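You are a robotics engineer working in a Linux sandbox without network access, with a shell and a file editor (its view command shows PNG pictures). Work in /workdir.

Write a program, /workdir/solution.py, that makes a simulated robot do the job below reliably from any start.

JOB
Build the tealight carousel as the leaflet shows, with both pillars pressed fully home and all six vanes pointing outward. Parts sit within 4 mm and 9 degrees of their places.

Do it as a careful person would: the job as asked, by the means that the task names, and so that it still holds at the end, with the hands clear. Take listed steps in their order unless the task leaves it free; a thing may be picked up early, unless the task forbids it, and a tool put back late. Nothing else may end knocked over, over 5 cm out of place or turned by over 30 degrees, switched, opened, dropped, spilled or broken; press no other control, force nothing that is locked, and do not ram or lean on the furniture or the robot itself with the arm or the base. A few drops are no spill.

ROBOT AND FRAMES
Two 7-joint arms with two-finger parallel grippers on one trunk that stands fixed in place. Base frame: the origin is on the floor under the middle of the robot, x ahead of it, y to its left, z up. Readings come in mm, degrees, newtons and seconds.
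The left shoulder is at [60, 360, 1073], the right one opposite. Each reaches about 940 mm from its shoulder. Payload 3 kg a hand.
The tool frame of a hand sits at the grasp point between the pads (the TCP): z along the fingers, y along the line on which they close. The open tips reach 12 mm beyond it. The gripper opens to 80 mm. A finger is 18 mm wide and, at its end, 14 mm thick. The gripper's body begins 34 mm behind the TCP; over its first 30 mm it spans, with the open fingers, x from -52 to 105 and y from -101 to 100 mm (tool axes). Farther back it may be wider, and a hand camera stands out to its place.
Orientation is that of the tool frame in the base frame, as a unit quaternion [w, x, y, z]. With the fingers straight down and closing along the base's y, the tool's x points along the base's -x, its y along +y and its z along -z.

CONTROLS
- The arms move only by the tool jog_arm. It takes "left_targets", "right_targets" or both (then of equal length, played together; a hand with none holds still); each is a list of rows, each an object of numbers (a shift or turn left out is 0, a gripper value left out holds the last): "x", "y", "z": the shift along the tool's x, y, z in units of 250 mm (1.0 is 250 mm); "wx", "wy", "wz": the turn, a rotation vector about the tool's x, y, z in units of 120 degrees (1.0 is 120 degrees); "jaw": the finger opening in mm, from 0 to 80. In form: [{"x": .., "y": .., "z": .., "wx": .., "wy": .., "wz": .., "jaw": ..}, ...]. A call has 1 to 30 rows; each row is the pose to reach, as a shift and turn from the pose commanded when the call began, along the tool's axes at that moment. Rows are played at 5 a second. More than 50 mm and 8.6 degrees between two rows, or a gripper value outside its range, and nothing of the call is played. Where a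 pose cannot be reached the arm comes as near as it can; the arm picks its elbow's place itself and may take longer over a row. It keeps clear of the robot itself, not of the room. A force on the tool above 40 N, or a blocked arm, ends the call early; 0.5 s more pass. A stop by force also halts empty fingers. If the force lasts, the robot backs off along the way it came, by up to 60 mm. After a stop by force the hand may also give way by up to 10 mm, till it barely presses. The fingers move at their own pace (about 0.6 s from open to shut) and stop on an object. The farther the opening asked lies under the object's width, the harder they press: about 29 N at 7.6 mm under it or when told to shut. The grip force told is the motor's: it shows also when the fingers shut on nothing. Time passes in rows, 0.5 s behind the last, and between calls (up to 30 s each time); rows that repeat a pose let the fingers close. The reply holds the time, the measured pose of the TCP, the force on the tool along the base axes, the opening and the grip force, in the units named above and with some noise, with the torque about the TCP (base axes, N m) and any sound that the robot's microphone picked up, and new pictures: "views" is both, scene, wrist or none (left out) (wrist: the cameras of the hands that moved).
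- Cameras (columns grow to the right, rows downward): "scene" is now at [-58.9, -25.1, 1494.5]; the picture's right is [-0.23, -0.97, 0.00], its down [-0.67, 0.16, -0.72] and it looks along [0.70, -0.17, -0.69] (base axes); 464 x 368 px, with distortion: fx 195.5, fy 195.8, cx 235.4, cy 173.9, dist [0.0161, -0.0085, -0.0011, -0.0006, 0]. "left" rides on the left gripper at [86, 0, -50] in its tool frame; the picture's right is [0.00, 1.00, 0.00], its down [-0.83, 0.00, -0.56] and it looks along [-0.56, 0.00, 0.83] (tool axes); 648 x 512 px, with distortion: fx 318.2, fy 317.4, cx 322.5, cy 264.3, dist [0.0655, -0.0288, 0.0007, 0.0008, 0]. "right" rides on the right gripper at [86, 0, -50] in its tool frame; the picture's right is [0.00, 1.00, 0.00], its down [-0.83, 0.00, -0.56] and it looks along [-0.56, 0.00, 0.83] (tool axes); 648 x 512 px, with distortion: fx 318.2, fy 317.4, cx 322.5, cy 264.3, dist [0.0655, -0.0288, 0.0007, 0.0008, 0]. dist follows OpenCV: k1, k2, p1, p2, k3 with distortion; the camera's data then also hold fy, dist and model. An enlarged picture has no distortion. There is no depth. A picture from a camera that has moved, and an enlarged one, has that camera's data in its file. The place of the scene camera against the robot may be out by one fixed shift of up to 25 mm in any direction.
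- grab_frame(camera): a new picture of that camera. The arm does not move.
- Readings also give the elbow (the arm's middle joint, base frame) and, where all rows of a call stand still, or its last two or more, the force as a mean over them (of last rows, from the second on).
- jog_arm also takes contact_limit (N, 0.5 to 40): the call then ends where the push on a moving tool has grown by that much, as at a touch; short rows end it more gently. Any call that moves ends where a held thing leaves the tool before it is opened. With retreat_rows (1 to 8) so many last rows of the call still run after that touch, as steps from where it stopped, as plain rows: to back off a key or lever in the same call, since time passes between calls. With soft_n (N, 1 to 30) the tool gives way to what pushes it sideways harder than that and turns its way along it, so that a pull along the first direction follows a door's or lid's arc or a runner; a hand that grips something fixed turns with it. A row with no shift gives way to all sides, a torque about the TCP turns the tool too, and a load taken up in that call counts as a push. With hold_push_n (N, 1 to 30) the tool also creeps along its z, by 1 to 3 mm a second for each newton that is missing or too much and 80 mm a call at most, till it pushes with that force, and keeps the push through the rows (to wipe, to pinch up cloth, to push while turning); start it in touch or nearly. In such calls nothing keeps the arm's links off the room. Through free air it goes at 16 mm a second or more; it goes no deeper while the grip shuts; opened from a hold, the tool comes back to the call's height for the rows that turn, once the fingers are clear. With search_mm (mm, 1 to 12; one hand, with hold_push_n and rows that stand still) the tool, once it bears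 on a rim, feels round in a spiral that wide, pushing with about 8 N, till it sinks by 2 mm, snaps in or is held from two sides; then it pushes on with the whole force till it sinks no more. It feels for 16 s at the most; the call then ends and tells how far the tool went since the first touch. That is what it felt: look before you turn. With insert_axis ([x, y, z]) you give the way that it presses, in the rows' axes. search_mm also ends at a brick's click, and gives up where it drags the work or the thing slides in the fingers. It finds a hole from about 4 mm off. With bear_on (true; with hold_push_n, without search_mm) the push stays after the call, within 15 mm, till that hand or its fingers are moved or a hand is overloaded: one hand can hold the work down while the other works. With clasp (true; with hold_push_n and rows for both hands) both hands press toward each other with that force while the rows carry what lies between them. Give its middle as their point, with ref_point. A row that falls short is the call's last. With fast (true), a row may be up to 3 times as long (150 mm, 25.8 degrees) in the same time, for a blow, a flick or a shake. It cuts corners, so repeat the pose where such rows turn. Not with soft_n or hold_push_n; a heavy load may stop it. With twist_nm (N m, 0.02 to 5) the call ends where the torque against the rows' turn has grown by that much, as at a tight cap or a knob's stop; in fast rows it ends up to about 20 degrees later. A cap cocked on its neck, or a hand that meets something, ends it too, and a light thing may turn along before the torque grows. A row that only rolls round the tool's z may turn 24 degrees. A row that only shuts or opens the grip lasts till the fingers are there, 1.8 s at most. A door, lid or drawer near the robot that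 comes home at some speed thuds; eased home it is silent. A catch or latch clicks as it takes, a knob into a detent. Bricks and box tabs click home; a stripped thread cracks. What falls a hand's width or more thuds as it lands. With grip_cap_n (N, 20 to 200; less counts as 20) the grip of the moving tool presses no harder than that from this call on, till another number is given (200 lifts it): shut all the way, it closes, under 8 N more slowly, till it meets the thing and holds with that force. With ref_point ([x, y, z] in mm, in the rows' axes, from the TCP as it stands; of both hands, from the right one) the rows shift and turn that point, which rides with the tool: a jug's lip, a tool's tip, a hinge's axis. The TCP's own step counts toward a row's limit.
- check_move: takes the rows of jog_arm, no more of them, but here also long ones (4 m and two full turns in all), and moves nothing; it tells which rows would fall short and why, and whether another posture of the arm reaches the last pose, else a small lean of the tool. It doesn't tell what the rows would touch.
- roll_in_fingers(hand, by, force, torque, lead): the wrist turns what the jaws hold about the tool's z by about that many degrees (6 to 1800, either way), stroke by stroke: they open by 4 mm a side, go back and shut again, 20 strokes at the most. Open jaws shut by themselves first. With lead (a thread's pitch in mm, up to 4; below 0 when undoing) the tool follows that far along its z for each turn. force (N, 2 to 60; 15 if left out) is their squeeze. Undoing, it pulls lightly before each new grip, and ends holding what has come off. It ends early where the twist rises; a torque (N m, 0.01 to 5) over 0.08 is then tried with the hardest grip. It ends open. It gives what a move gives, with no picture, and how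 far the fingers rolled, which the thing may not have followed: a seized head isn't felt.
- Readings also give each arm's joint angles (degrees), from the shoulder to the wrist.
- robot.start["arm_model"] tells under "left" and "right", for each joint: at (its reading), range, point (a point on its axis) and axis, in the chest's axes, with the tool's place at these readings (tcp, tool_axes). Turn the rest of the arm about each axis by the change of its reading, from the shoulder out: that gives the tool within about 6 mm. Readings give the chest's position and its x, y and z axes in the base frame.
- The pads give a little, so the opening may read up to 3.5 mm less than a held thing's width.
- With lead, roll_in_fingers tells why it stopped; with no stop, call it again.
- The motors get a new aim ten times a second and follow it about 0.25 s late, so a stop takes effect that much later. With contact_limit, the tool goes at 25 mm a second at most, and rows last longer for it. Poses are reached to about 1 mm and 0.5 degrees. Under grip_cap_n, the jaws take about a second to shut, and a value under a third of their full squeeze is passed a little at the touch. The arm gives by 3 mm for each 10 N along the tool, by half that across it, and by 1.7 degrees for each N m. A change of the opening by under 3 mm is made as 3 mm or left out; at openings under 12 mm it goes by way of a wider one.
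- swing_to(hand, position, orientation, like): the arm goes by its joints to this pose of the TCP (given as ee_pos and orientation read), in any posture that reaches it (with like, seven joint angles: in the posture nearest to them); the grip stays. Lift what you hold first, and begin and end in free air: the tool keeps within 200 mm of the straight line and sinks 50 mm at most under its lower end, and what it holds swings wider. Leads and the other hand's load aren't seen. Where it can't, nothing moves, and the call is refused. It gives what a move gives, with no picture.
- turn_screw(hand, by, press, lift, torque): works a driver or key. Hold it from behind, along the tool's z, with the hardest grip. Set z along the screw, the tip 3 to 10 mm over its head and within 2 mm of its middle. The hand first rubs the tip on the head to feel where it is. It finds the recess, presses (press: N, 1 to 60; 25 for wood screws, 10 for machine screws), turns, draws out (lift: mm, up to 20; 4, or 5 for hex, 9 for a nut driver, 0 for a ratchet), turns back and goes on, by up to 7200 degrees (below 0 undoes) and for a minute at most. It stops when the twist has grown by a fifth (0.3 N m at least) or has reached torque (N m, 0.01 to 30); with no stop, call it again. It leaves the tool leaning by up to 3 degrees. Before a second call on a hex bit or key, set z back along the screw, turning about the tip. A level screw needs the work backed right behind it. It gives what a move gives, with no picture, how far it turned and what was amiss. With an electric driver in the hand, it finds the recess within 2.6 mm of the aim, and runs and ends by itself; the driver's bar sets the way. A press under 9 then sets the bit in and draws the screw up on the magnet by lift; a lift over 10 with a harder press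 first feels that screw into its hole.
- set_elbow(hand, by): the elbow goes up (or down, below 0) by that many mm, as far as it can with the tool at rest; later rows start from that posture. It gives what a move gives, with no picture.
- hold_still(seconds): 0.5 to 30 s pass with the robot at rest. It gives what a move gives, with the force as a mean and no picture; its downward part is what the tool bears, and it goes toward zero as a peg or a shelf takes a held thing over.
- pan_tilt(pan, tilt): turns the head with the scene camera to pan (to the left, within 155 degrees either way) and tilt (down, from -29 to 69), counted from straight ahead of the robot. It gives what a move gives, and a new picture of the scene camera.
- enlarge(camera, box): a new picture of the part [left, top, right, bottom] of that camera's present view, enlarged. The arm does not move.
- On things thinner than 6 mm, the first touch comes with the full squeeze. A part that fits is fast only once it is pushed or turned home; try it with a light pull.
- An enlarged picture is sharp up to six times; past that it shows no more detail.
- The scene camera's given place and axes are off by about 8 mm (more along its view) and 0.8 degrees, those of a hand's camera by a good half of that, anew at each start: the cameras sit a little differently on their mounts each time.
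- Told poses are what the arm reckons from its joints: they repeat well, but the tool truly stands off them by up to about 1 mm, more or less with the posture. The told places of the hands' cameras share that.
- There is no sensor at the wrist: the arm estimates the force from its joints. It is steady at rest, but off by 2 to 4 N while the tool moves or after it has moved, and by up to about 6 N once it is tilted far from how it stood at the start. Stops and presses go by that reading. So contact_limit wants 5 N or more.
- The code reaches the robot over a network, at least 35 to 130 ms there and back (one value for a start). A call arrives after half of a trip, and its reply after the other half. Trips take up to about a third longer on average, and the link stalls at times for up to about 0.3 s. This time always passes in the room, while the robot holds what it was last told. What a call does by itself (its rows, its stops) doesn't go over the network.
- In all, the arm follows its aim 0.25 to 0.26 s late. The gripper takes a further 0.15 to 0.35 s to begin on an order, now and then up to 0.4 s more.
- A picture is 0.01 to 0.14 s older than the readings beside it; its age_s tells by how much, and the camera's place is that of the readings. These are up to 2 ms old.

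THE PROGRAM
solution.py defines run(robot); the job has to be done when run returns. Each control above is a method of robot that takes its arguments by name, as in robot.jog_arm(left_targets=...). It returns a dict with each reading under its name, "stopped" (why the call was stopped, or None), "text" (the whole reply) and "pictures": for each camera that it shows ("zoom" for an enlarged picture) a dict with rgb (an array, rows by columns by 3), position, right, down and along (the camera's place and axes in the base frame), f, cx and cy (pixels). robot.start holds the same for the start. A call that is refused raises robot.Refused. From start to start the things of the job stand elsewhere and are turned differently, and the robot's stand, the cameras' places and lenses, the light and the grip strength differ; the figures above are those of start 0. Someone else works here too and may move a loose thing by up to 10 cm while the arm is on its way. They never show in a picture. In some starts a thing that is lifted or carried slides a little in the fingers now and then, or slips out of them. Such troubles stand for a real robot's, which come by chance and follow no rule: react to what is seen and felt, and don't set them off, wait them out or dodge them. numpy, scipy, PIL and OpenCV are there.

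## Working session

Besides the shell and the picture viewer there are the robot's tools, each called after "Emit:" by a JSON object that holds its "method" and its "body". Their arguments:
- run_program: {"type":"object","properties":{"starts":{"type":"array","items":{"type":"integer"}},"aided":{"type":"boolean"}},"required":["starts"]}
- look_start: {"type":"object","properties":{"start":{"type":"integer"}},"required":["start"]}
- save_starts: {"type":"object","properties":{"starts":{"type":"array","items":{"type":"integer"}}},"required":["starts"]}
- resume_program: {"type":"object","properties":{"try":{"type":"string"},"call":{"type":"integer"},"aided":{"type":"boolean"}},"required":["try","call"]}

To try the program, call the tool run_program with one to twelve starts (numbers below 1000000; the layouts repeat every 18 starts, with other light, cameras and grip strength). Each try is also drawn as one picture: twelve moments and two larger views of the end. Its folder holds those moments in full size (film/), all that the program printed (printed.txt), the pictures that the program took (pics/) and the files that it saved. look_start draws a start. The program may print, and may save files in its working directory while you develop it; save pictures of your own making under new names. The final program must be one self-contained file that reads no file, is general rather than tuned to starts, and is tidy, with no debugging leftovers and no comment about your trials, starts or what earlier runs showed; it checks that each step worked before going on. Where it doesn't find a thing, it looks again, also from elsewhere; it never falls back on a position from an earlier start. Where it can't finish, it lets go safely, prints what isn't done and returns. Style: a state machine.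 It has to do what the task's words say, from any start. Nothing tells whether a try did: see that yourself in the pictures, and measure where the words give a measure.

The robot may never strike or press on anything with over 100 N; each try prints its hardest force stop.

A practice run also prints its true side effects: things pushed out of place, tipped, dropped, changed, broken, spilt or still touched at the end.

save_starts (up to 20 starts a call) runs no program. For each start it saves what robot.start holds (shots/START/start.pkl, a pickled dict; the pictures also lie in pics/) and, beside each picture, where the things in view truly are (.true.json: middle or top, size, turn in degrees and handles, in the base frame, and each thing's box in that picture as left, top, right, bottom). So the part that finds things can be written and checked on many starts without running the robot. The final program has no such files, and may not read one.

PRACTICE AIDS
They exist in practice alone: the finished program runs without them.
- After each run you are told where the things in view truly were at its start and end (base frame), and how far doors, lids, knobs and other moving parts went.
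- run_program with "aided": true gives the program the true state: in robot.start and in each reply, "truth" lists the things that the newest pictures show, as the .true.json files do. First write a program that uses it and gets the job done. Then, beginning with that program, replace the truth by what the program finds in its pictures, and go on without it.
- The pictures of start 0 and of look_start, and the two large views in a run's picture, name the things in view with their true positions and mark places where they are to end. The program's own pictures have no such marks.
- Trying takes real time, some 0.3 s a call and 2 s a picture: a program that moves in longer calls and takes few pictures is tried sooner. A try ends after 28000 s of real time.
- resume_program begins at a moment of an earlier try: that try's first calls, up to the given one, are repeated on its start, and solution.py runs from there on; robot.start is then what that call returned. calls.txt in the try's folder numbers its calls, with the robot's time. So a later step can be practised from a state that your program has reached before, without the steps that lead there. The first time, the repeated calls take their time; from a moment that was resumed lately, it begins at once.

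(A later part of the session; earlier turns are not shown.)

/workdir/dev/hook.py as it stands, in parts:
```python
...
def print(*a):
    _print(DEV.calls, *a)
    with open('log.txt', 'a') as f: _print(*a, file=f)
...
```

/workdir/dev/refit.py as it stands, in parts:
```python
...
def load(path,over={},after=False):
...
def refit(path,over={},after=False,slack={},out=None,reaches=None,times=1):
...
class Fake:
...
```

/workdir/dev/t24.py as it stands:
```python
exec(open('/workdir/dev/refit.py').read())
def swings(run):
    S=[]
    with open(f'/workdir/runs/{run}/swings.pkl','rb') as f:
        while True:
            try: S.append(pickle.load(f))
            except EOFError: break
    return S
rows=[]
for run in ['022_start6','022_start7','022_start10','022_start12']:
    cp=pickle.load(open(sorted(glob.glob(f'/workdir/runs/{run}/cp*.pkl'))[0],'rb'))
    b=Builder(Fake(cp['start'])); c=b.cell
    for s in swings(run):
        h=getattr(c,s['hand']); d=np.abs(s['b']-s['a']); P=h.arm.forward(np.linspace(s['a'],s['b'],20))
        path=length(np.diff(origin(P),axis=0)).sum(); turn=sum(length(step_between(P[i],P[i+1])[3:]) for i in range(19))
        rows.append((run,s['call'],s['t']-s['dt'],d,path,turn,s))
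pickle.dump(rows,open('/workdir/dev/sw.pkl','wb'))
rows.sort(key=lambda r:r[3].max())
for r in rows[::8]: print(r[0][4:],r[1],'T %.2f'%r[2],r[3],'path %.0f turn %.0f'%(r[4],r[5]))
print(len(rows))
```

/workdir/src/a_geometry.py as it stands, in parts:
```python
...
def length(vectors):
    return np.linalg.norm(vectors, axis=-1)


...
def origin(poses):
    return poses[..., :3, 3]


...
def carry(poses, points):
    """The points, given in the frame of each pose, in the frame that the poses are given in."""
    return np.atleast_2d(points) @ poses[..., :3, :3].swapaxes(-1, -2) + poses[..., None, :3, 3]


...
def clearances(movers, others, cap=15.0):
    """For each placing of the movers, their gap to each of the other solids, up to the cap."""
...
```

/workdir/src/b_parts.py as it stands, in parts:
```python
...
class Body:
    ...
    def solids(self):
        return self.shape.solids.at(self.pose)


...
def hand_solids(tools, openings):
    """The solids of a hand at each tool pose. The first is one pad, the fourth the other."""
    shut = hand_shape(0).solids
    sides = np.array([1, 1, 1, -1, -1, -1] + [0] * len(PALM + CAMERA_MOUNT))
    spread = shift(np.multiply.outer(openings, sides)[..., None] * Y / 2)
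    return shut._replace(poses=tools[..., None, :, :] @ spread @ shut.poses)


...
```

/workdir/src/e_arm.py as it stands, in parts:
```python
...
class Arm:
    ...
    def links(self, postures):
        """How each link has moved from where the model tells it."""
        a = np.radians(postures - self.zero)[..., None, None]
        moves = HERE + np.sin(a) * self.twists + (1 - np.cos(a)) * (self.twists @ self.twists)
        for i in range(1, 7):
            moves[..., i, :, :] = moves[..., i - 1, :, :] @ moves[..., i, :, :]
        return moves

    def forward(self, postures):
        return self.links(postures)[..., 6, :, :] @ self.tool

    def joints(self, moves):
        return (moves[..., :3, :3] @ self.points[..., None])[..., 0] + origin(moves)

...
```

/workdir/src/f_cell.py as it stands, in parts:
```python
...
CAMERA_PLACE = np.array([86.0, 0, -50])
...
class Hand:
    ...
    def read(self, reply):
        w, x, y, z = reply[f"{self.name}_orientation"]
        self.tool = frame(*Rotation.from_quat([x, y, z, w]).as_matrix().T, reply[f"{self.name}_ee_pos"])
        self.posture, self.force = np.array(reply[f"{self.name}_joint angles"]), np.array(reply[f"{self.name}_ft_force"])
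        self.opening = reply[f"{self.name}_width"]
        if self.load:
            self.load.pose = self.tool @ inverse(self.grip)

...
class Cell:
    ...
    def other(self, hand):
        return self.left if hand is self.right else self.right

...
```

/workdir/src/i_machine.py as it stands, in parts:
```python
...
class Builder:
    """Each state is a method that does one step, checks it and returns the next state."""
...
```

```bash
cd /workdir && sed -i 's/; turn=sum/; tn=sum/; s/,d,path,turn,s))/,d,path,tn,s))/' dev/t24.py && python3 dev/t24.py
```

```text
start10 520 T 0.87 [0. 0. 0. 0. 0. 0. 0.] path 0 turn 0
start12 475 T 0.90 [0.2 4.4 0.1 2.4 0.8 1.1 2.3] path 39 turn 0
start6 197 T 0.90 [0.5 5.1 0.6 2.2 1.3 2.9 1.1] path 41 turn 0
start6 93 T 1.76 [0.3 6.  0.3 4.4 0.6 0.2 2.3] path 44 turn 0
start10 437 T 0.90 [1.  0.4 2.1 2.1 1.3 1.8 6.5] path 37 turn 10
start6 699 T 1.22 [3.7 8.  3.2 7.8 1.2 1.2 1. ] path 98 turn 6
start7 485 T 1.00 [3.2 9.  4.6 6.8 7.6 4.9 6.6] path 136 turn 12
start12 124 T 1.11 [6.7 0.2 7.5 2.6 5.  5.5 9.5] path 6 turn 7
start10 198 T 1.20 [ 2.5 10.4  3.   4.7  0.9  5.9  3. ] path 87 turn 0
start6 312 T 1.20 [11.5  2.6  2.7  5.5  1.4  4.   6.5] path 181 turn 8
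start10 151 T 1.38 [ 2.1 12.4  2.8  4.   2.7  8.3  1.7] path 90 turn 0
start6 371 T 1.09 [ 1.6  2.   2.3  2.2  1.3  3.9 12.9] path 39 turn 13
start7 115 T 1.20 [ 0.2  9.4  4.2 13.9  7.7  2.2 12.4] path 89 turn 8
start6 67 T 1.30 [ 0.7 14.8  0.1 12.5  0.3  2.5  1.2] path 99 turn 1
start6 177 T 1.20 [ 2.2  2.5  1.1 15.5  3.4 10.8  8.8] path 103 turn 10
start7 196 T 1.30 [ 0.  16.7  0.5  2.1  2.4 14.2  4.1] path 185 turn 0
start10 240 T 1.48 [ 0.4 17.4  1.1 13.   0.3  4.6  0.5] path 126 turn 0
start7 689 T 1.13 [13.8  3.6  0.7 13.5 10.2 10.9 17.8] path 231 turn 12
start7 78 T 1.19 [ 0.1  5.6  2.5 12.9  8.7  8.9 18.9] path 118 turn 24
start10 451 T 1.53 [ 5.4 17.9  1.  19.6  2.4  8.5 11.3] path 122 turn 10
start6 92 T 1.48 [ 1.2  9.3  2.8 20.4  2.9 11.5  2.7] path 91 turn 3
start10 303 T 1.40 [ 0.8 21.3  0.4 21.   0.1  0.8  1.8] path 123 turn 1
start7 310 T 1.40 [22.   5.3  4.3 12.6  3.  18.1  3.1] path 349 turn 30
start7 7 T 1.29 [12.9  5.7  8.9  7.5  1.5  1.9 22.4] path 222 turn 0
start6 237 T 1.38 [19.9  1.1  3.   1.4  0.5  0.3 22.9] path 235 turn 0
start10 547 T 2.30 [23.7  0.5  5.1 16.1  4.  15.4 17.6] path 372 turn 12
start6 682 T 1.50 [ 4.3 17.2  0.4 25.1  1.6  0.3 13.6] path 128 turn 13
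start7 291 T 1.39 [ 0.4  0.4  0.9  5.4  0.1  5.6 26.3] path 42 turn 27
start12 413 T 1.48 [ 8.9 18.6  2.1 26.9  1.9  8.3 27.1] path 153 turn 16
start6 588 T 1.69 [28.3 23.3  4.9 15.5 17.5  7.5  0. ] path 369 turn 26
start10 489 T 2.40 [16.9  7.   4.  29.1  8.2 16.9 25.6] path 199 turn 9
start10 828 T 1.93 [11.1 24.   3.1 31.3 11.6 16.  12. ] path 115 turn 15
start10 38 T 1.79 [ 2.9 22.4  1.4 32.1  3.8 10.8  2.5] path 100 turn 4
start7 313 T 1.70 [23.7 34.7  1.3 29.7  4.6 29.3 12.7] path 416 turn 33
start7 576 T 1.77 [ 8.2 12.   7.7 35.8 24.6  8.   9.3] path 312 turn 31
start10 712 T 2.50 [19.7  5.8  4.7 33.9 25.  20.  36.9] path 472 turn 46
start7 167 T 2.07 [16.8 23.3  2.3 37.9 15.3 11.2 26.1] path 228 turn 2
start10 666 T 1.90 [ 0.1 33.8  0.7 39.2  0.3  5.4  0.9] path 170 turn 0
start12 234 T 2.44 [13.7 23.7  1.  14.5  1.2 40.1  4. ] path 375 turn 2
start7 4 T 2.18 [21.3 33.6  2.5 41.   0.6  7.4 24.1] path 295 turn 1
start7 19 T 1.99 [10.1 29.8  3.4 42.3  1.1 12.5  6.4] path 173 turn 1
start6 390 T 2.04 [ 5.9  5.   0.3 36.3 14.5 43.5 23.7] path 291 turn 11
start10 880 T 2.18 [10.8 32.2  4.8 44.8  1.1 13.   9.5] path 186 turn 4
start10 724 T 2.00 [ 0.4  7.2  8.7 12.  15.6 32.5 47.2] path 185 turn 61
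start10 152 T 2.20 [12.1 30.8  9.6 48.2  6.7 29.2 31.3] path 298 turn 13
start7 447 T 2.67 [20.  23.9  6.9 28.7  0.6  4.3 49.2] path 299 turn 23
start12 226 T 1.90 [11.4 17.8  3.  25.6  6.2 50.   9.3] path 383 turn 15
start6 640 T 2.60 [21.9 48.5 12.2 51.9 25.1  0.2 51.7] path 493 turn 75
start10 185 T 2.09 [ 2.  22.   4.3 28.  53.4 45.8 13.4] path 368 turn 73
start10 325 T 2.12 [12.1  3.5  3.1 25.  18.  24.4 55.7] path 177 turn 63
start10 889 T 2.75 [23.5 42.9  7.7 57.1  0.7 14.3 43.9] path 407 turn 75
start7 754 T 2.53 [ 8.4 12.   0.2 58.2  9.5 52.2  8.4] path 291 turn 12
start6 304 T 2.30 [22.8 24.9  2.7 54.  23.2 59.9  8.2] path 275 turn 58
start7 804 T 2.28 [11.6 29.1  2.2 42.   0.9 16.6 61.5] path 207 turn 48
start12 303 T 2.31 [ 2.2 37.8  6.4 25.4  4.1 29.9 63.5] path 278 turn 70
start10 862 T 2.71 [ 1.  33.4  8.1 40.5 61.7 10.4 64.8] path 285 turn 71
start10 60 T 2.38 [34.1 31.5  1.2 11.4 66.7 11.7 12.5] path 466 turn 106
start6 29 T 2.78 [26.9 49.6  3.8 68.2  1.4 18.5 59.3] path 427 turn 90
start10 372 T 3.55 [48.  68.9  8.3 56.9 22.5 62.1 14.4] path 768 turn 55
start10 548 T 2.53 [25.1 23.5  5.3 14.5 70.7  0.4 13.3] path 237 turn 102
start6 166 T 3.20 [34.7  1.1  9.6 12.4 20.5 25.  72.7] path 387 turn 70
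start6 468 T 2.50 [30.5 37.7  3.4 34.4 73.7  4.9 20. ] path 555 turn 111
start7 829 T 2.78 [13.7 44.6  8.8 60.   2.  15.6 74.6] path 338 turn 97
start12 332 T 2.60 [10.1 32.8 22.9 19.8 27.2 34.8 75.7] path 246 turn 70
start7 158 T 2.88 [17.6 72.5 13.4 76.5 57.4  2.7 67.8] path 556 turn 83
start7 561 T 2.66 [ 1.  55.5  8.1 31.4 78.1 30.8 38.2] path 336 turn 113
start6 656 T 3.08 [27.3 61.6 11.9 79.8 38.7  6.1 78.4] path 618 turn 104
start12 291 T 2.77 [ 4.1  5.2  4.  12.2 12.3 19.3 80.8] path 42 turn 87
start10 632 T 2.90 [17.3 41.6 13.7 39.  57.2 12.2 82.9] path 474 turn 101
start12 486 T 2.71 [ 0.3 66.8 11.  61.6 44.5  4.  86. ] path 399 turn 83
start10 261 T 3.27 [ 1.5  3.2  0.8 13.  25.7 48.6 88.1] path 133 turn 78
start12 347 T 2.88 [ 4.4  5.   3.9  3.8  6.9 15.4 89.5] path 73 turn 92
start10 877 T 3.18 [ 6.2  4.7  2.6 11.4 10.6 19.2 93. ] path 70 turn 96
start6 22 T 3.09 [ 7.5  6.6  1.3  9.2  0.4  2.8 94. ] path 84 turn 88
start6 642 T 3.09 [ 5.7  4.8  3.8  1.1  2.8 17.3 97.5] path 104 turn 103
start7 607 T 3.20 [ 19.1  13.7   6.9  25.8  11.8  46.9 104.1] path 220 turn 100
start10 667 T 4.80 [  6.3  13.1   8.9  10.8  85.9  33.8 111.2] path 410 turn 174
start12 149 T 3.58 [  5.9   9.5   4.3  20.    5.9  24.9 117.4] path 40 turn 119
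start7 720 T 3.60 [ 15.7   4.5   2.6  36.8  20.8  44.1 123.8] path 350 turn 126
start6 546 T 3.83 [ 63.2  37.8   6.5  17.8 128.9   9.7  43.7] path 678 turn 210
start7 264 T 3.87 [ 18.6  74.5  15.5  84.1  45.6   3.  133.9] path 576 turn 148
start6 809 T 4.18 [  8.4  11.8   7.7  19.4   4.4   7.5 139.1] path 182 turn 155
start6 148 T 4.30 [ 10.6   0.1   4.2   3.6   7.6  21.1 145.8] path 118 turn 143
start6 25 T 4.79 [  6.2   5.1   7.9   8.1   4.5   3.4 161.4] path 151 turn 176
start7 382 T 5.50 [  8.    5.2  23.9  56.2   8.4  61.3 170. ] path 566 turn 189
start10 605 T 5.18 [  6.7   3.6   8.7   6.1   5.5   2.5 179. ] path 162 turn 194
start6 13 T 6.19 [ 15.2  10.5   2.6  12.4   8.2  12.2 190. ] path 207 turn 181
start12 85 T 5.48 [ 16.8   2.7   4.3   0.2  10.9  15.8 198.5] path 192 turn 191
704
```

```bash
cd /workdir && cat > dev/t25.py <<'E'
exec(open('/workdir/dev/refit.py').read())
rows=pickle.load(open('/workdir/dev/sw.pkl','rb'))
T=np.array([r[2] for r in rows]); D=np.array([r[3] for r in rows]); PA=np.array([r[4] for r in rows]); TN=np.array([r[5] for r in rows])
from scipy.optimize import least_squares
def model(p): return p[0]+np.max(np.column_stack([D/p[1:8],PA/p[8],TN/p[9]]),1)
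r=least_squares(lambda p:model(p)-T,[0.7,30,30,30,30,40,40,40,300,50],loss='cauchy',f_scale=0.08)
print(r.x); E=T-model(r.x); print(np.histogram(E,[-2,-.5,-.3,-.1,.1,.2,.3,.4,.5,.7,1,1.5,2,5]))
B={}
for i in np.argsort(-E)[:40]:
    run,call,t,d,path,tn,s=rows[i]
    if run not in B: B[run]=Builder(Fake(pickle.load(open(sorted(glob.glob(f'/workdir/runs/{run}/cp*.pkl'))[0],'rb'))['start']))
    c=B[run].cell; h=getattr(c,s['hand']); o=c.other(h); oi=c.hands.index(o)
    Q=np.linspace(s['a'],s['like'],30); P=origin(h.arm.forward(Q))
    stray=length(P-np.linspace(P[0],P[-1],30)).max(); sink=P[[0,-1],2].min()-P[:,2].min()
    gap=clearances(h.solids(Q,np.full(30,40.)),o.solids(s['hands'][oi][0],40.),200.).min()
    print(run[4:],call,s['hand'],'T %.1f +%.1f cpu %.1f'%(t,E[i],s['dt']),s['a'].round(0),s['like'].round(0),'stray %.0f sink %.0f gap %.0f'%(stray,sink,gap))
E
python3 dev/t25.py
```

```text
[     0.8     36.2     35.1 -27596.7     35.2     43.1     41.8     42.7    471.5     88. ]
(array([  0,   2,  64, 431,  92,  30,   9,   1,  24,  48,   2,   0,   1]), array([-2. , -0.5, -0.3, -0.1,  0.1,  0.2,  0.3,  0.4,  0.5,  0.7,  1. ,  1.5,  2. ,  5. ]))
start10 79 right T 4.4 +3.4 cpu 1.3 [ 12.  68.  -2.  50.   1.  54. -12.] [ 12.  63.  -2.  54.   1.  56. -12.] stray 0 sink 0 gap 152
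start10 667 right T 4.8 +1.4 cpu 0.0 [-11.  32.   1.  94.  -0.  52. -83.] [ -5.  45.  10. 104.  85.  86.  28.] stray 65 sink 30 gap 200
start10 620 right T 3.5 +1.0 cpu 0.0 [  -7.   57.    3.   60.  -16.   45. -117.] [ 14.  11.   6.  85.  55.  87. -69.] stray 66 sink 0 gap 200
start10 421 left T 6.6 +1.0 cpu 0.0 [28. 31.  4. 77. -2. 72. 31.] [  16.   37.    4.   73.   -4.   56. -175.] stray 7 sink 1 gap 149
start6 757 left T 3.4 +0.9 cpu 0.0 [  52.   48.   -1.   85. -137.   59.  -15.] [ 22.  19.  -1. 108. -69.  59. -12.] stray 64 sink 0 gap 80
start10 488 right T 2.6 +0.9 cpu 0.2 [  -7.   51.    6.   84.    6.   47. -103.] [ -24.   27.   12.  113.   14.   46. -125.] stray 10 sink 0 gap 93
start7 436 left T 3.5 +0.9 cpu 0.0 [ 58.  31. -17. 104. -14.  -5.  44.] [ -8. -10.  -1. 131.  -0.  58.  -9.] stray 131 sink 0 gap 56
start6 13 left T 6.2 +0.9 cpu 1.8 [29. 25.  4. 87. -2. 68. 33.] [  16.   35.    3.   75.   -8.   56. -158.] stray 9 sink 0 gap 145
start10 518 right T 2.3 +0.9 cpu 0.2 [ -5.  41.   4. 103.  -4.  36. -93.] [ -6.  37.   2.  82.   4.  54. -96.] stray 10 sink 0 gap 44
start6 243 left T 6.3 +0.9 cpu 0.0 [29. 28.  3. 82. -2. 70. 39.] [  16.   38.    3.   71.   -8.   58. -157.] stray 9 sink 1 gap 137
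start7 638 right T 5.7 +0.8 cpu 0.0 [  5.  25.  -7.  87.   3.  68. 100.] [ 10.  28.   2.  82.  -1.  70. -71.] stray 4 sink 0 gap 62
start10 326 right T 1.9 +0.8 cpu 0.0 [ 22.  43.  -1.  71. -10.  63. -47.] [ 25.  49.   2.  63.  -2.  68. -48.] stray 1 sink 0 gap 200
start6 231 left T 2.3 +0.8 cpu 1.0 [ -6. -10.  -3. 131.  -1.  58.  -9.] [ 17.  10.   2. 108.  -0.  61.  16.] stray 23 sink 0 gap 25
start6 794 left T 2.2 +0.8 cpu 0.0 [ 14.  13.   0. 105.   0.  62.  30.] [32. 23.  4. 91. -2. 67. 14.] stray 12 sink 0 gap 134
start6 506 right T 2.7 +0.8 cpu 0.2 [ 29.  43.   7.  96.  -7.  41. -41.] [ 15.  41.  -2.  60.  -3.  73. -19.] stray 36 sink 0 gap 200
start10 737 right T 2.9 +0.8 cpu 0.0 [ -6. -10.  -4. 131.  -0.  59.  -9.] [ 10.  30.   3.  93.  18.  79. -61.] stray 30 sink 0 gap 39
start6 122 left T 3.2 +0.8 cpu 0.1 [ -7. -10.  -2. 131.  -0.  58.  -9.] [ 48.  41.  -9.  99.  17.  -4. -31.] stray 102 sink 0 gap 43
start10 798 right T 2.6 +0.8 cpu 0.0 [   5.   30.    4.   70.   -5.   81. -140.] [  -7.   38.    0.  100.    5.   41. -101.] stray 27 sink 0 gap 155
start6 797 left T 6.0 +0.8 cpu 0.0 [32. 23.  4. 90. -2. 67. 14.] [  17.   35.    4.   76.   -5.   55. -171.] stray 11 sink 0 gap 136
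start10 680 left T 3.1 +0.8 cpu 0.0 [ 36.  33.   4. 100.  -3.  23. -18.] [14. 51.  9. 78. 52. 81. 40.] stray 57 sink 28 gap 176
start12 13 left T 6.2 +0.8 cpu 1.8 [30. 25.  3. 88. -1. 68. 32.] [  12.   32.    3.   81.   -7.   53. -162.] stray 11 sink 0 gap 143
start6 10 left T 2.2 +0.8 cpu 0.0 [ 19.  11.  -2. 107.   0.  62.  17.] [29. 25.  3. 87. -1. 68. 33.] stray 8 sink 0 gap 144
start7 484 right T 2.2 +0.8 cpu 0.2 [ 17.  47.   4.  88.  -4.  45. -71.] [ 11.  37.   6.  66.   7.  70. -60.] stray 17 sink 0 gap 24
start10 776 right T 2.6 +0.8 cpu 0.0 [ -7.  43.   2.  84.  -3.  50. -99.] [   7.   48.    1.   49.   -3.   83. -141.] stray 18 sink 0 gap 151
start10 142 left T 3.4 +0.8 cpu 0.0 [ 28.  37.  13. 115. -12. -16.   7.] [ -8. -10.  -1. 131.  -0.  58.  -9.] stray 112 sink 0 gap 46
start12 341 left T 2.2 +0.8 cpu 0.0 [ 14.  13.   2. 105.  -1.  62.  15.] [30. 26.  3. 85. -1. 69. 41.] stray 10 sink 0 gap 139
start6 630 left T 3.4 +0.8 cpu 0.0 [ -5. -10.  -4. 131.  -1.  58.  -9.] [ -1.  49.   9.  75.  65.  83. -85.] stray 22 sink 0 gap 57
start6 93 left T 1.8 +0.8 cpu 0.2 [ 11.  43.   8.  86.  65.  44. -72.] [ 12.  37.   8.  90.  64.  45. -69.] stray 0 sink 0 gap 182
start6 94 left T 2.3 +0.8 cpu 0.0 [ 11.  37.   9.  90.  64.  44. -69.] [ 30.  24.   6. 110.  95.  25. -83.] stray 17 sink 0 gap 90
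start10 372 left T 3.5 +0.7 cpu 0.2 [ -8. -10.  -1. 131.  -0.  58.  -9.] [41. 59.  7. 74. 25. -4.  3.] stray 137 sink 0 gap 37
start10 154 left T 2.6 +0.7 cpu 0.1 [ -6. -10.  -4. 131.  -1.  58.  -9.] [ 20.  17.  -2. 109. -43.  41.  34.] stray 39 sink 0 gap 200
start12 143 left T 1.9 +0.7 cpu 0.0 [19. 17.  0. 99. -0. 64. 41.] [29. 18.  3. 97. -1. 65. 46.] stray 4 sink 0 gap 180
start12 146 left T 6.6 +0.7 cpu 0.0 [26. 18.  6. 97. -2. 65. 46.] [  13.   31.    4.   82.   -6.   52. -167.] stray 11 sink 0 gap 180
start7 670 right T 2.7 +0.7 cpu 0.1 [ 10.  43.   9.  90.  41.  82. -57.] [  5.  44.   4.  50.  13.  87. -79.] stray 27 sink 0 gap 200
start7 13 left T 6.0 +0.7 cpu 1.8 [29. 25.  3. 87. -2. 68. 33.] [  16.   35.    3.   75.   -8.   56. -158.] stray 9 sink 0 gap 144
start6 712 left T 3.0 +0.7 cpu 0.0 [ -4. -10.  -5. 131.  -1.  58.  -9.] [  8.  26.   4. 101.  52.  61. -69.] stray 21 sink 0 gap 42
start7 381 right T 2.1 +0.7 cpu 0.1 [  9.  48.   3.  62.  -3.  70. -77.] [  8.  31.   4.  56.  -2.  92. -78.] stray 11 sink 0 gap 42
start6 41 right T 2.0 +0.7 cpu 0.0 [  8.  32.   4.  89.  -2.  60. -46.] [  9.  46.   3.  88.  -2.  46. -46.] stray 5 sink 0 gap 200
start12 7 right T 2.1 +0.7 cpu 0.0 [ 17.  11.   3. 108.  -1.  61.  20.] [ -1.   5.  -1. 116.   0.  60.  -2.] stray 11 sink 0 gap 106
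start12 344 left T 6.4 +0.7 cpu 0.0 [30. 26.  3. 85. -2. 69. 41.] [  12.   35.    3.   76.   -6.   55. -165.] stray 12 sink 1 gap 139
```

```bash
cd /workdir && cat > dev/t26.py <<'E'
exec(open('/workdir/dev/refit.py').read())
rows=pickle.load(open('/workdir/dev/sw.pkl','rb'))
for run,call in (('022_start7',607),('022_start10',667),('022_start10',79),('022_start10',620)):
    s=[r[6] for r in rows if r[0]==run and r[1]==call][0]
    b=Builder(Fake(pickle.load(open(sorted(glob.glob(f'/workdir/runs/{run}/cp*.pkl'))[0],'rb'))['start'])); c=b.cell; h=getattr(c,s['hand'])
    print(run,call,s['sound'][-330:].replace('\n',' | '))
    for q in list(np.linspace(s['a'],s['like'],7))+[s['b']]:
        T=h.arm.forward(q); J=h.arm.joints(h.arm.links(q))
        hs=hand_solids(T[None],12.)
        print(q,'tcp',origin(T),'z',T[:3,2].round(2)*10,'x',T[:3,0]*10,'wrist',J[4],'elbow',J[3], 'cam', carry(T,CAMERA_PLACE)[0])
E
python3 dev/t26.py; grep -n "swing_to\|refus" runs/022_start10/log.txt | head; sed -n '/^def hand_shape/,/^RACKS\|^def hand_solids/p' src/b_parts.py | head -60
```

```text
022_start7 607 ng, up to 42 N | chest position: [-0.5, 0.2, 1073.2] | chest axes: [[1.0, 0.0, 0.0005], [0.0, 1.0, 0.0], [-0.0005, 0.0, 1.0]] | head pan, tilt: [-16.0, 35.6] | hardest press of base, trunk or arm so far: 41 N | stops so far: 1 | stopped (right hand): the arm was blocked (hand on something outside); the commanded pose is now the measured one
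[ -6.1  43.    1.5  89.7   5.8  49.1 -64.8] tcp [ 754.3 -406.4  839.3] z [ -0.2   1.  -10. ] x [-5.6 -8.3 -0.7] wrist [ 671.6 -413.  1048.3] elbow [ 334.4 -387.  1248. ] cam [ 707.1 -482.2  883.2]
[ -4.5  43.5   3.   90.9  18.   55.9 -43.5] tcp [ 724.7 -341.   823.1] z [-1.4  3.  -9.5] x [-8.7 -4.9 -0.3] wrist [ 668.8 -384.1 1036.6] elbow [ 336.5 -377.6 1245.8] cam [ 656.8 -398.2  867.9]
[ -3.   43.9   4.4  92.1  30.3  62.7 -22.3] tcp [ 695.5 -271.8  818.7] z [-2.3  4.9 -8.4] x [-9.7 -1.3  2. ] wrist [ 664.5 -355.3 1025.2] elbow [ 338.3 -368.1 1243.6] cam [ 623.6 -307.3  877.6]
[-1.4 44.4  5.9 93.3 42.5 69.5 -1. ] tcp [ 668.4 -202.4  827.1] z [-3.1  6.7 -6.8] x [-8.4  1.5  5.2] wrist [ 658.5 -326.8 1014.2] elbow [ 339.7 -358.4 1241.4] cam [ 611.5 -223.2  906. ]
[ 0.1 44.9  7.3 94.5 54.8 76.3 20.3] tcp [ 645.2 -136.6  847.7] z [-3.5  8.1 -4.7] x [-5.1  2.6  8.2] wrist [ 650.9 -298.6 1003.6] elbow [ 340.8 -348.8 1239.3] cam [ 619.  -154.5  941.9]
[ 1.7 45.3  8.8 95.8 67.  83.1 41.5] tcp [627.4 -78.  878.4] z [-3.5  9.1 -2.4] x [-0.6  2.3  9.7] wrist [ 641.7 -270.7  993.5] elbow [ 341.5 -339.  1237.2] cam [ 640.  -103.3  973.8]
[ 3.2 45.8 10.2 97.  79.2 89.9 62.8] tcp [615.7 -29.4 916.6] z [-3.2  9.5  0.1] x [4.  1.3 9.1] wrist [ 631.1 -243.4  983.8] elbow [ 341.8 -329.3 1235.2] cam [665.8 -65.9 994.4]
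[13.  56.7 -5.4 63.9 17.6 96.  39.3] tcp [ 676.9 -203.2  840.1] z [-6.   1.4 -7.9] x [-6.3  5.3  5.7] wrist [ 731.6 -242.6 1054.7] elbow [ 362.9 -297.9 1177.9] cam [ 653.1 -164.9  928.8]
022_start10 667 3, -0.26] | right_width: 12.2 | right_gripper_force: 25.8 | right_joint angles: [-4.6, 45.5, 10.0, 104.4, 85.5, 85.8, 28.1] | right_elbow: [343.0, -367.8, 1236.8] | the right wrist leant on something, up to 12 N | chest position: [0.1, -0.1, 1073.0] | chest axes: [[1.0, 0.0, 0.0], [0.0, 1.0, 0.0], [0.0, 0.0, 1.0]] | head pan, tilt: [-8.7, 46.9]
[-10.9  32.4   1.1  93.6  -0.4  52.  -83.1] tcp [ 743.1 -479.4  933. ] z [  0.4  -0.  -10. ] x [-2.9 -9.6 -0.1] wrist [ 649.1 -464.3 1136.8] elbow [ 295.  -403.7 1295.7] cam [ 716.7 -561.7  982.2]
[ -9.9  34.6   2.6  95.4  13.9  57.6 -64.6] tcp [ 715.7 -413.3  890.2] z [-0.8  2.4 -9.7] x [-6.7 -7.4 -1.3] wrist [ 649.1 -440.7 1103.2] elbow [ 304.2 -398.7 1286.5] cam [ 662.7 -488.6  927.7]
[ -8.8  36.7   4.1  97.2  28.2  63.2 -46.1] tcp [ 688.5 -343.   862.2] z [-1.8  4.8 -8.6] x [-9.2 -4.  -0.3] wrist [ 646.2 -416.8 1070.5] elbow [ 312.9 -393.4 1277.1] cam [ 618.5 -401.3  902.3]
[ -7.8  38.9   5.6  99.   42.5  68.9 -27.6] tcp [ 664.7 -273.2  849.6] z [-2.3  6.9 -6.9] x [-9.7 -0.8  2.4] wrist [ 640.4 -392.8 1038.6] elbow [ 321.1 -387.7 1267.4] cam [ 592.7 -314.7  904.4]
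[ -6.8  41.1   7.1 100.9  56.8  74.5  -9.1] tcp [ 647.  -208.6  850.7] z [-2.3  8.5 -4.7] x [-8.   1.1  5.8] wrist [ 631.9 -368.7 1007.9] elbow [ 328.8 -381.7 1257.5] cam [ 589.2 -242.   924.5]
[ -5.7  43.3   8.6 102.7  71.1  80.1   9.4] tcp [ 637.3 -153.2  862. ] z [-1.8  9.6 -2.2] x [-4.7  1.2  8.8] wrist [ 620.6 -344.9  978.4] elbow [ 335.9 -375.3 1247.3] cam [ 605.9 -190.8  948.6]
[ -4.7  45.4  10.1 104.5  85.4  85.7  27.9] tcp [ 636.5 -110.2  878.9] z [-0.7 10.   0.2] x [-0.5 -0.2 10. ] wrist [ 606.8 -321.4  950.3] elbow [ 342.4 -368.7 1237. ] cam [ 636.  -162.1  963.8]
[ -4.6  45.5  10.  104.4  85.5  85.8  28.1] tcp [ 636.8 -110.   878.9] z [-0.7 10.   0.2] x [-0.5 -0.2 10. ] wrist [ 607.1 -321.3  950.1] elbow [ 342.6 -368.4 1236.7] cam [ 636.5 -162.   963.8]
022_start10 79 orce: [-0.2, 1.5, -0.5] | right_torque: [-0.27, 0.2, -0.03] | right_width: 36.4 | right_gripper_force: 25.2 | right_joint angles: [11.8, 62.5, -1.5, 54.1, 1.0, 55.8, -11.6] | right_elbow: [372.0, -296.8, 1145.9] | chest position: [0.1, -0.1, 1073.1] | chest axes: [[1.0, 0.0, 0.0], [0.0, 1.0, 0.0], [0.0, 0.0, 1.0]] | head pan, tilt: [-8.7, 46.9]
[ 11.8  67.7  -1.5  50.5   1.1  54.1 -11.6] tcp [ 861.3 -205.1  814.8] z [ 1.3  0.2 -9.9] x [-9.2 -3.8 -1.3] wrist [ 748.1 -225.  1008.1] elbow [ 377.3 -296.  1116.7] cam [ 775.9 -238.6  853.2]
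[ 11.8  66.8  -1.5  51.1   1.1  54.4 -11.6] tcp [ 861.  -205.   821.3] z [ 1.3  0.2 -9.9] x [-9.2 -3.8 -1.3] wrist [ 747.9 -225.  1014.7] elbow [ 376.6 -296.  1121.6] cam [ 775.6 -238.5  859.7]
[ 11.8  66.   -1.5  51.7   1.1  54.6 -11.6] tcp [ 860.7 -204.9  827.8] z [ 1.3  0.2 -9.9] x [-9.2 -3.8 -1.3] wrist [ 747.5 -224.9 1021.2] elbow [ 375.8 -296.1 1126.4] cam [ 775.3 -238.4  866.2]
[ 11.9  65.1  -1.5  52.3   1.1  54.9 -11.6] tcp [ 860.3 -204.9  834.3] z [ 1.3  0.2 -9.9] x [-9.2 -3.8 -1.3] wrist [ 747.2 -224.9 1027.7] elbow [ 375.  -296.2 1131.3] cam [ 774.9 -238.4  872.8]
[ 11.9  64.3  -1.5  52.9   1.1  55.2 -11.6] tcp [ 859.8 -204.8  840.8] z [ 1.3  0.2 -9.9] x [-9.2 -3.8 -1.3] wrist [ 746.7 -224.8 1034.2] elbow [ 374.1 -296.2 1136.1] cam [ 774.4 -238.3  879.3]
[ 11.9  63.4  -1.5  53.5   1.1  55.4 -11.6] tcp [ 859.2 -204.8  847.3] z [ 1.3  0.2 -9.9] x [-9.2 -3.8 -1.3] wrist [ 746.1 -224.8 1040.7] elbow [ 373.1 -296.4 1140.9] cam [ 773.8 -238.3  885.8]
[ 11.9  62.5  -1.5  54.1   1.1  55.7 -11.6] tcp [ 858.6 -204.8  853.8] z [ 1.3  0.2 -9.9] x [-9.2 -3.8 -1.3] wrist [ 745.5 -224.8 1047.2] elbow [ 372.1 -296.5 1145.7] cam [ 773.2 -238.3  892.2]
[ 11.8  62.5  -1.5  54.1   1.   55.8 -11.6] tcp [ 858.7 -206.3  854.3] z [ 1.3  0.2 -9.9] x [-9.2 -3.8 -1.3] wrist [ 745.8 -226.  1047.9] elbow [ 372.1 -297.1 1145.9] cam [ 773.3 -239.7  892.9]
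022_start10 620 ] | right_torque: [-0.11, 0.15, -0.11] | right_width: 1.6 | right_gripper_force: 26.3 | right_joint angles: [10.2, 11.4, 10.2, 84.5, 54.2, 87.3, -69.0] | right_elbow: [197.2, -320.0, 1366.9] | chest position: [0.1, -0.2, 1073.0] | chest axes: [[1.0, -0.0001, -0.0001], [0.0001, 1.0, 0.0001], [0.0001, -0.0001, 1.0]] | head pan, tilt: [-8.7, 46.9]
[  -7.2   57.     3.3   60.3  -15.5   45.  -116.6] tcp [ 892.4 -453.1  905.3] z [ 3.  -1.7 -9.4] x [ 4.5 -8.4  3. ] wrist [ 746.1 -424.9 1073.8] elbow [ 368.1 -394.2 1176.2] cam [ 916.3 -516.6  978. ]
[  -3.7   49.3    3.8   64.4   -3.7   52.1 -108.7] tcp [ 874.3 -379.3  959.1] z [ 2.5 -0.1 -9.7] x [ 3.2 -9.4  0.9] wrist [ 738.  -378.2 1138.1] elbow [ 353.1 -373.7 1216.6] cam [ 889.1 -460.1 1015.2]
[  -0.3   41.7    4.3   68.5    8.    59.2 -100.8] tcp [ 843.9 -298.3 1015.4] z [ 1.8  1.8 -9.7] x [ 1.9 -9.7 -1.4] wrist [ 720.  -332.5 1200. ] elbow [ 331.6 -355.2 1254.4] cam [ 851.  -390.8 1051.5]
[  3.2  34.    4.8  72.6  19.8  66.2 -92.9] tcp [ 800.  -214.5 1076. ] z [ 1.   3.7 -9.2] x [ 0.7 -9.3 -3.6] wrist [ 692.6 -289.2 1258.9] elbow [ 304.2 -339.5 1289.1] cam [ 801.4 -312.8 1091.1]
[  6.7  26.4   5.3  76.7  31.5  73.3 -85.1] tcp [ 742.1 -133.  1141.9] z [-0.1  5.4 -8.4] x [-0.4 -8.4 -5.4] wrist [ 656.6 -249.8 1314. ] elbow [ 271.6 -327.7 1319.8] cam [ 739.5 -232.3 1137.1]
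[ 10.1  18.7   5.8  80.8  43.3  80.4 -77.2] tcp [ 670.   -59.4 1213. ] z [-1.4  6.9 -7.1] x [-1.4 -7.3 -6.7] wrist [ 612.8 -215.3 1364.7] elbow [ 234.8 -320.4 1346.1] cam [ 665.2 -156.3 1190.9]
[ 13.6  11.    6.3  84.9  55.   87.5 -69.3] tcp [ 585.1    0.6 1288.1] z [-3.   7.8 -5.6] x [-2.3 -6.2 -7.5] wrist [ 562.7 -186.9 1410.3] elbow [ 194.9 -318.2 1367.6] cam [ 579.8  -91.9 1251.8]
[ 10.2  11.4  10.2  84.5  54.2  87.3 -69. ] tcp [ 586.     0.6 1288.8] z [-3.   7.8 -5.6] x [-2.3 -6.2 -7.5] wrist [ 564.1 -187.2 1410.6] elbow [ 197.3 -320.6 1366.8] cam [ 581.   -91.9 1252.5]
131:408  663s    STOP swing_to stopped (right hand): the held thing left the tool
195:618 1009s    REFUSED swing_to it found no way there; nothing moved {'position': [585.13, 0.59, 1288.07], 'orientation': [0.17, -0.59, 0.65, 0.44], 'like': [13.59, 11.03, 6.3, 84.93, 55.01, 87.48, -69.28]} [('left', '[-3.9 -9.7 -5.4 131.2 -1.0 58.4 -8.7]'), ('right', '[-9.1 72.2 -5.9 52.7 -30.4 29.5 -135.3]')]
199:635 1042s    REFUSED swing_to it found no way there; nothing moved {'position': [755.83, -234.28, 1075.09], 'orientation': [-0.31, 0.46, -0.59, 0.59], 'like': [39.85, 57.45, -0.99, 48.43, -121.56, 17.31, -133.98]} [('left', '[21.9 51.4 7.0 68.6 -24.7 52.0 -126.5]'), ('right', '[-4.7 -9.8 -4.6 131.5 -0.8 58.1 -9.0]')]
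def hand_shape(opening, camera=True):
    return Shape("hand", finger(1, opening) + finger(-1, opening) + PALM + CAMERA_MOUNT * camera)


def hand_solids(tools, openings):
```

```bash
cd /workdir && cat dev/ed.py && cat dev/dry.py && cat src/a_geometry.py | sed -n 1,120p
```

```text
def sub(f,a,b):
    f=f if '/' in f else [p for p in __import__('glob').glob('/workdir/src/'+f+'_*.py')][0]
    t=open(f).read(); assert t.count(a)==1,(f,a,t.count(a)); open(f,'w').write(t.replace(a,b))
# the real Builder on stored layouts, with a kinematic stand-in for the robot and perfect sight
import glob,pickle,sys,time,os
for _f in sorted(glob.glob('/workdir/src/*.py')): exec(compile(open(_f).read(),_f,'exec'))
if 'PRE' in os.environ: exec(open(os.environ['PRE']).read())
SH={S.name:S for S in list(KIT)+[RACKS]}; OUT=[]; G={}
MOV=['pad','fing','root']*2+['palm','nub','link7','pilot','cam','stalk','upper','elbow','fore','fore2','wr','wr2']+['load']*9
def desc(tool): return '(%d,%d,%d|%d°)'%(*origin(tool),angle(tool[:3,2],-Z))
class R:
    Refused=KeyError
    def __init__(s,st): s.start=st
def setp(h,q,tool=None):
    h.posture=q; h.tool=h.arm.forward(q) if tool is None else tool
    if h.load: h.load.pose=h.tool@inverse(h.grip)
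def swing(c,h,stops):
    for q in stops: setp(h,q); G['legs']+=1
def jog(c,h,tools,**k):
    q=h.posture; qs=[]
    if 'hold_push_n' in k: tools=shift(-1.5*Z)@tools
    for t in tools:
        q2,ok=h.arm.solve(t[None],q[None],4); q=q2[0]; qs.append(q)
        if length(origin(h.arm.forward(q))-origin(t))>3: OUT.append('!%s:short%.0f %s %s'%(G['state'],length(origin(h.arm.forward(q))-origin(t)),desc(t),q.round())); break
    b=G['b']; p=b.plan; skip=[getattr(p,'part',None),G.get('last')]; o=c.other(h)
    bodies=c.at_rest(*skip); names=[x.shape.name for x in bodies for l in x.shape.lumps]; S=h.solids(np.array(qs),h.opening)
    ot=joined([x.solids for x in bodies]+[o.solids(o.posture,o.opening)]); names+=['other']*30
    g=clearances(S,ot)
    if g.min()<0.5:
        i,j=np.unravel_index(g.argmin(),g.shape); m=clearances(Solids(ot.poses[None,j:j+1],ot.halves[j:j+1],ot.roundings[j:j+1]),Solids(S.poses[i],S.halves,S.roundings))[0].argmin()
        OUT.append('!%s:%s-%s%.1f'%(G['state'],MOV[m],names[j],g.min()))
    setp(h,q,tools[-1])
def set_jaws(c,h,w):
    h.opening=w or G['w']
_close=Builder.close_on
def close_on(b,h,part,a,w): G['w']=w; _close(b,h,part,a,w); G['w']=0
Builder.close_on=close_on
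def survey(st):
    c=st.cell
    if not c.fixtures:
        lay=pickle.load(open(f"dev/lay{G['s']}.pkl",'rb')); a=origin(lay[0][1]).copy(); a[0]=795; a[2]=740
        c.fixtures=[Body(S,shift(a)) for S in (RACKS,BENCH,SURROUNDINGS)]; c.top=740; c.parts=[Body(SH[n],p) for n,p in lay[1:]]; st.assign([])
    for name,place,yaw,lean in FIRST_LOOKS[1:]:
        h=getattr(c,name); q=c.clear_posture(h,shift(place)@DOWNWARD)
        if q is not None: c.try_travel(h,q)
Cell.swing=swing; Cell.jog=jog; Cell.set_jaws=set_jaws; Stock.survey=survey; Stock.register=lambda st,h:0; Stock.measure=lambda st,loose,*a,**k:{b:1.0 for b in loose}
def wrap(name):
    f=getattr(Builder,name)
    def g(b):
        G['state']=name; p=b.plan; t=time.time()
        if name=='approach':
            OUT.append('\n  '*int(p.cost>4)+'|%s:%s%.1f'%(p.part.shape.name[:2],p.hand.name[0].upper(),p.cost)+(desc(p.part.pose@p.approach)+'pt%d w%d r%d t%d'%(angle(p.part.pose[:3,2],Z),p.width,*rotvec(inverse(p.grip)@p.approach)[::2]) if p.cost>2.5 else '')); G['last']=p.part
        if name in('put_down','hand_over') or name=='insert' and p.cost>2.5: OUT.append('%s%.1f'%(name[:4],p.cost))
        if name=='drag': OUT.append('\n  |DRAG %s %s%.1f %s pull %s'%(p.touch.part.shape.name,p.touch.hand.name[0],p.cost,desc(p.touch.part.pose@p.touch.approach),p.pull.round())); G['last']=p.touch.part
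        if name=='spin': OUT.append('spin'); G['last']=b.spin_needed()[0].part
        if name=='press': G['last']=b.seat.part
        if name=='recover' and b.mishaps>2: return None
        if name=='square_up': OUT.append('SQ'); tl=p.part.pose@p.approach; yaw=rotvec(tl@inverse(p.grip)@inverse(p.part.pose))[2]; c=shift(origin(tl))
        r=f(b)
        if name=='drag': b.cell.parts.append(p.touch.part); p.touch.part.pose=shift(p.pull)@p.touch.part.pose
        if name=='square_up': b.cell.parts.append(p.part); p.part.pose=c@about(Z,yaw-12*np.sign(yaw))@inverse(c)@p.part.pose
        if time.time()-t>10: OUT.append('[%s %ds]'%(name,time.time()-t))
        return r
    g.__name__=name; setattr(Builder,name,g)
for n in 'survey choose drag square_up approach grasp route put_down hand_over insert release press spin recover finish'.split(): wrap(n)
_print=print
def print(*a,**k): OUT.append('<%s>'%' '.join(map(str,a)))
import re
for s in map(int,sys.argv[1:]):
    OUT.clear(); G.update(s=s,legs=0); T0=time.time(); b=G['b']=Builder(R(pickle.load(open(f'shots/{s}/start.pkl','rb')))); b.run()
    _print(s,'%ds legs%d'%(time.time()-T0,G['legs']),re.sub(r'\|\w\w:R[012]\.\d (?=\||\n|<)','',' '.join(OUT)),flush=True)
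"""Builds the tealight carousel of the leaflet with a two-armed robot.

Every part has a model made of convex lumps. The models are found in the pictures of the hand cameras by their
colour and then fitted to their edges. A planner picks, for the part as it lies, a grasp that also serves at its
place, with a hand-over or a stop on the table where no single grasp does. Before each insertion both cameras
measure the held part against its seat; the insertion itself is guarded by force, and its result is looked at.

Lengths are in mm, angles in degrees, forces in newtons. Poses are 4 x 4 matrices in the robot's base frame, and most
functions also take stacks of them.
"""
import functools
import itertools
from collections import namedtuple

import cv2
import numpy as np
from scipy import ndimage
from scipy.sparse import csgraph
from scipy.spatial import ConvexHull, cKDTree
from scipy.spatial.transform import Rotation

# ---------------------------------------------------------------------------------------------------------------------
# Geometry
# ---------------------------------------------------------------------------------------------------------------------

X, Y, Z = np.eye(3)
HERE = np.eye(4)
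RANDOM = np.random.default_rng(0)
inverse = np.linalg.inv


def length(vectors):
    return np.linalg.norm(vectors, axis=-1)


def unit(vectors):
    return vectors / np.maximum(length(vectors), 1e-9)[..., None]


def shift(offsets):
    offsets = np.asarray(offsets, float)
    poses = np.tile(HERE, offsets.shape[:-1] + (1, 1))
    poses[..., :3, 3] = offsets
    return poses


def turn(rotvecs):
    rotvecs = np.asarray(rotvecs, float)
    poses = np.tile(HERE, rotvecs.shape[:-1] + (1, 1))
    matrices = Rotation.from_rotvec(rotvecs.reshape(-1, 3), degrees=True).as_matrix()
    poses[..., :3, :3] = matrices.reshape(rotvecs.shape[:-1] + (3, 3))
    return poses


def about(axis, degrees):
    return turn(np.multiply.outer(degrees, axis))


def frame(x, y, z, origin=(0, 0, 0)):
    pose = shift(origin)
    pose[:3, :3] = Rotation.from_matrix(np.column_stack([x, y, z])).as_matrix()
    return pose


def levelled(up):
    """The shortest turn that brings this direction to the vertical."""
    return turn(unit(np.cross(up, Z) + 1e-6 * X) * angle(np.asarray(up, float), Z)[..., None])


def rotvec(poses):
    matrices = poses[..., :3, :3]
    return Rotation.from_matrix(matrices.reshape(-1, 3, 3)).as_rotvec(degrees=True).reshape(matrices.shape[:-1])


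def origin(poses):
    return poses[..., :3, 3]


def heading(poses):
    return np.degrees(np.arctan2(poses[..., 1, 0], poses[..., 0, 0]))


def angle(a, b):
    return np.degrees(np.arccos(np.clip((unit(a) * unit(b)).sum(-1), -1, 1)))


def carry(poses, points):
    """The points, given in the frame of each pose, in the frame that the poses are given in."""
    return np.atleast_2d(points) @ poses[..., :3, :3].swapaxes(-1, -2) + poses[..., None, :3, 3]


def nudged(poses, steps):
    """The poses shifted by steps[:3] and turned by steps[3:] about their own origins, along the outer axes."""
    moved = turn(steps[..., 3:]) @ poses
    moved[..., :3, 3] = origin(poses) + steps[..., :3]
    return moved


def step_between(start, goal):
    """The step that nudges the start onto the goal."""
    return np.concatenate([origin(goal) - origin(start), rotvec(goal @ inverse(start))], axis=-1)


def circle(radius, z, centre=(0, 0), corners=32):
    a = np.linspace(0, 2 * np.pi, corners, endpoint=False)
    return np.column_stack([centre[0] + radius * np.cos(a), centre[1] + radius * np.sin(a), np.full(corners, z)])


class Solids(namedtuple("Solids", "poses halves roundings")):
    """Boxes whose edges along z may be rounded, up to a cylinder. The poses may stand for many placings of them."""

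    def at(self, poses):
        return self._replace(poses=poses[..., None, :, :] @ self.poses)


def joined(groups):
    placings = np.broadcast_shapes(*(group.poses.shape[:-3] for group in groups))
    poses = [np.broadcast_to(group.poses, placings + group.poses.shape[-3:]) for group in groups]
    return Solids(np.concatenate(poses, -3), *(np.concatenate([group[k] for group in groups]) for k in (1, 2)))
```

```bash
cd /workdir && python3 - <<'E'
import pickle,re
rows=pickle.load(open('dev/sw.pkl','rb')) if 0 else None
import glob
for f in sorted(glob.glob('runs/022*/swings.pkl')):
    with open(f,'rb') as g:
        while True:
            try: s=pickle.load(g)
            except EOFError: break
            m=[l for l in s['sound'].split('\n') if 'leant' in l or 'touch' in l]
            if m: print(f[5:16],s['call'],m)
E
cat runs/022_start12/printed.txt | tail -5; ls runs/022_start12 | head -20; ls runs/022_start12 | wc -l; du -sh runs
```

```text
022_start10 667 ['the right wrist leant on something, up to 12 N']
022_start7/ 607 ['the right wrist leant on something, up to 42 N']
329 While in state 'insert': the tealight won't go in.
401 While in state 'insert': the tealight won't go in.
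531 While in state 'insert': the turntable won't go in.
601 While in state 'insert': the turntable won't go in.
601 end; real 728 s, cpu 203 s, mishaps 7
calls.txt
cp027.pkl
cp053.pkl
cp068.pkl
cp099.pkl
cp114.pkl
cp129.pkl
cp160.pkl
cp194.pkl
cp221.pkl
cp473.pkl
film
film.png
log.txt
m001.jpg
m001.pkl
m002.jpg
m002.pkl
m003.jpg
m003.pkl
195
2.3G	runs
```

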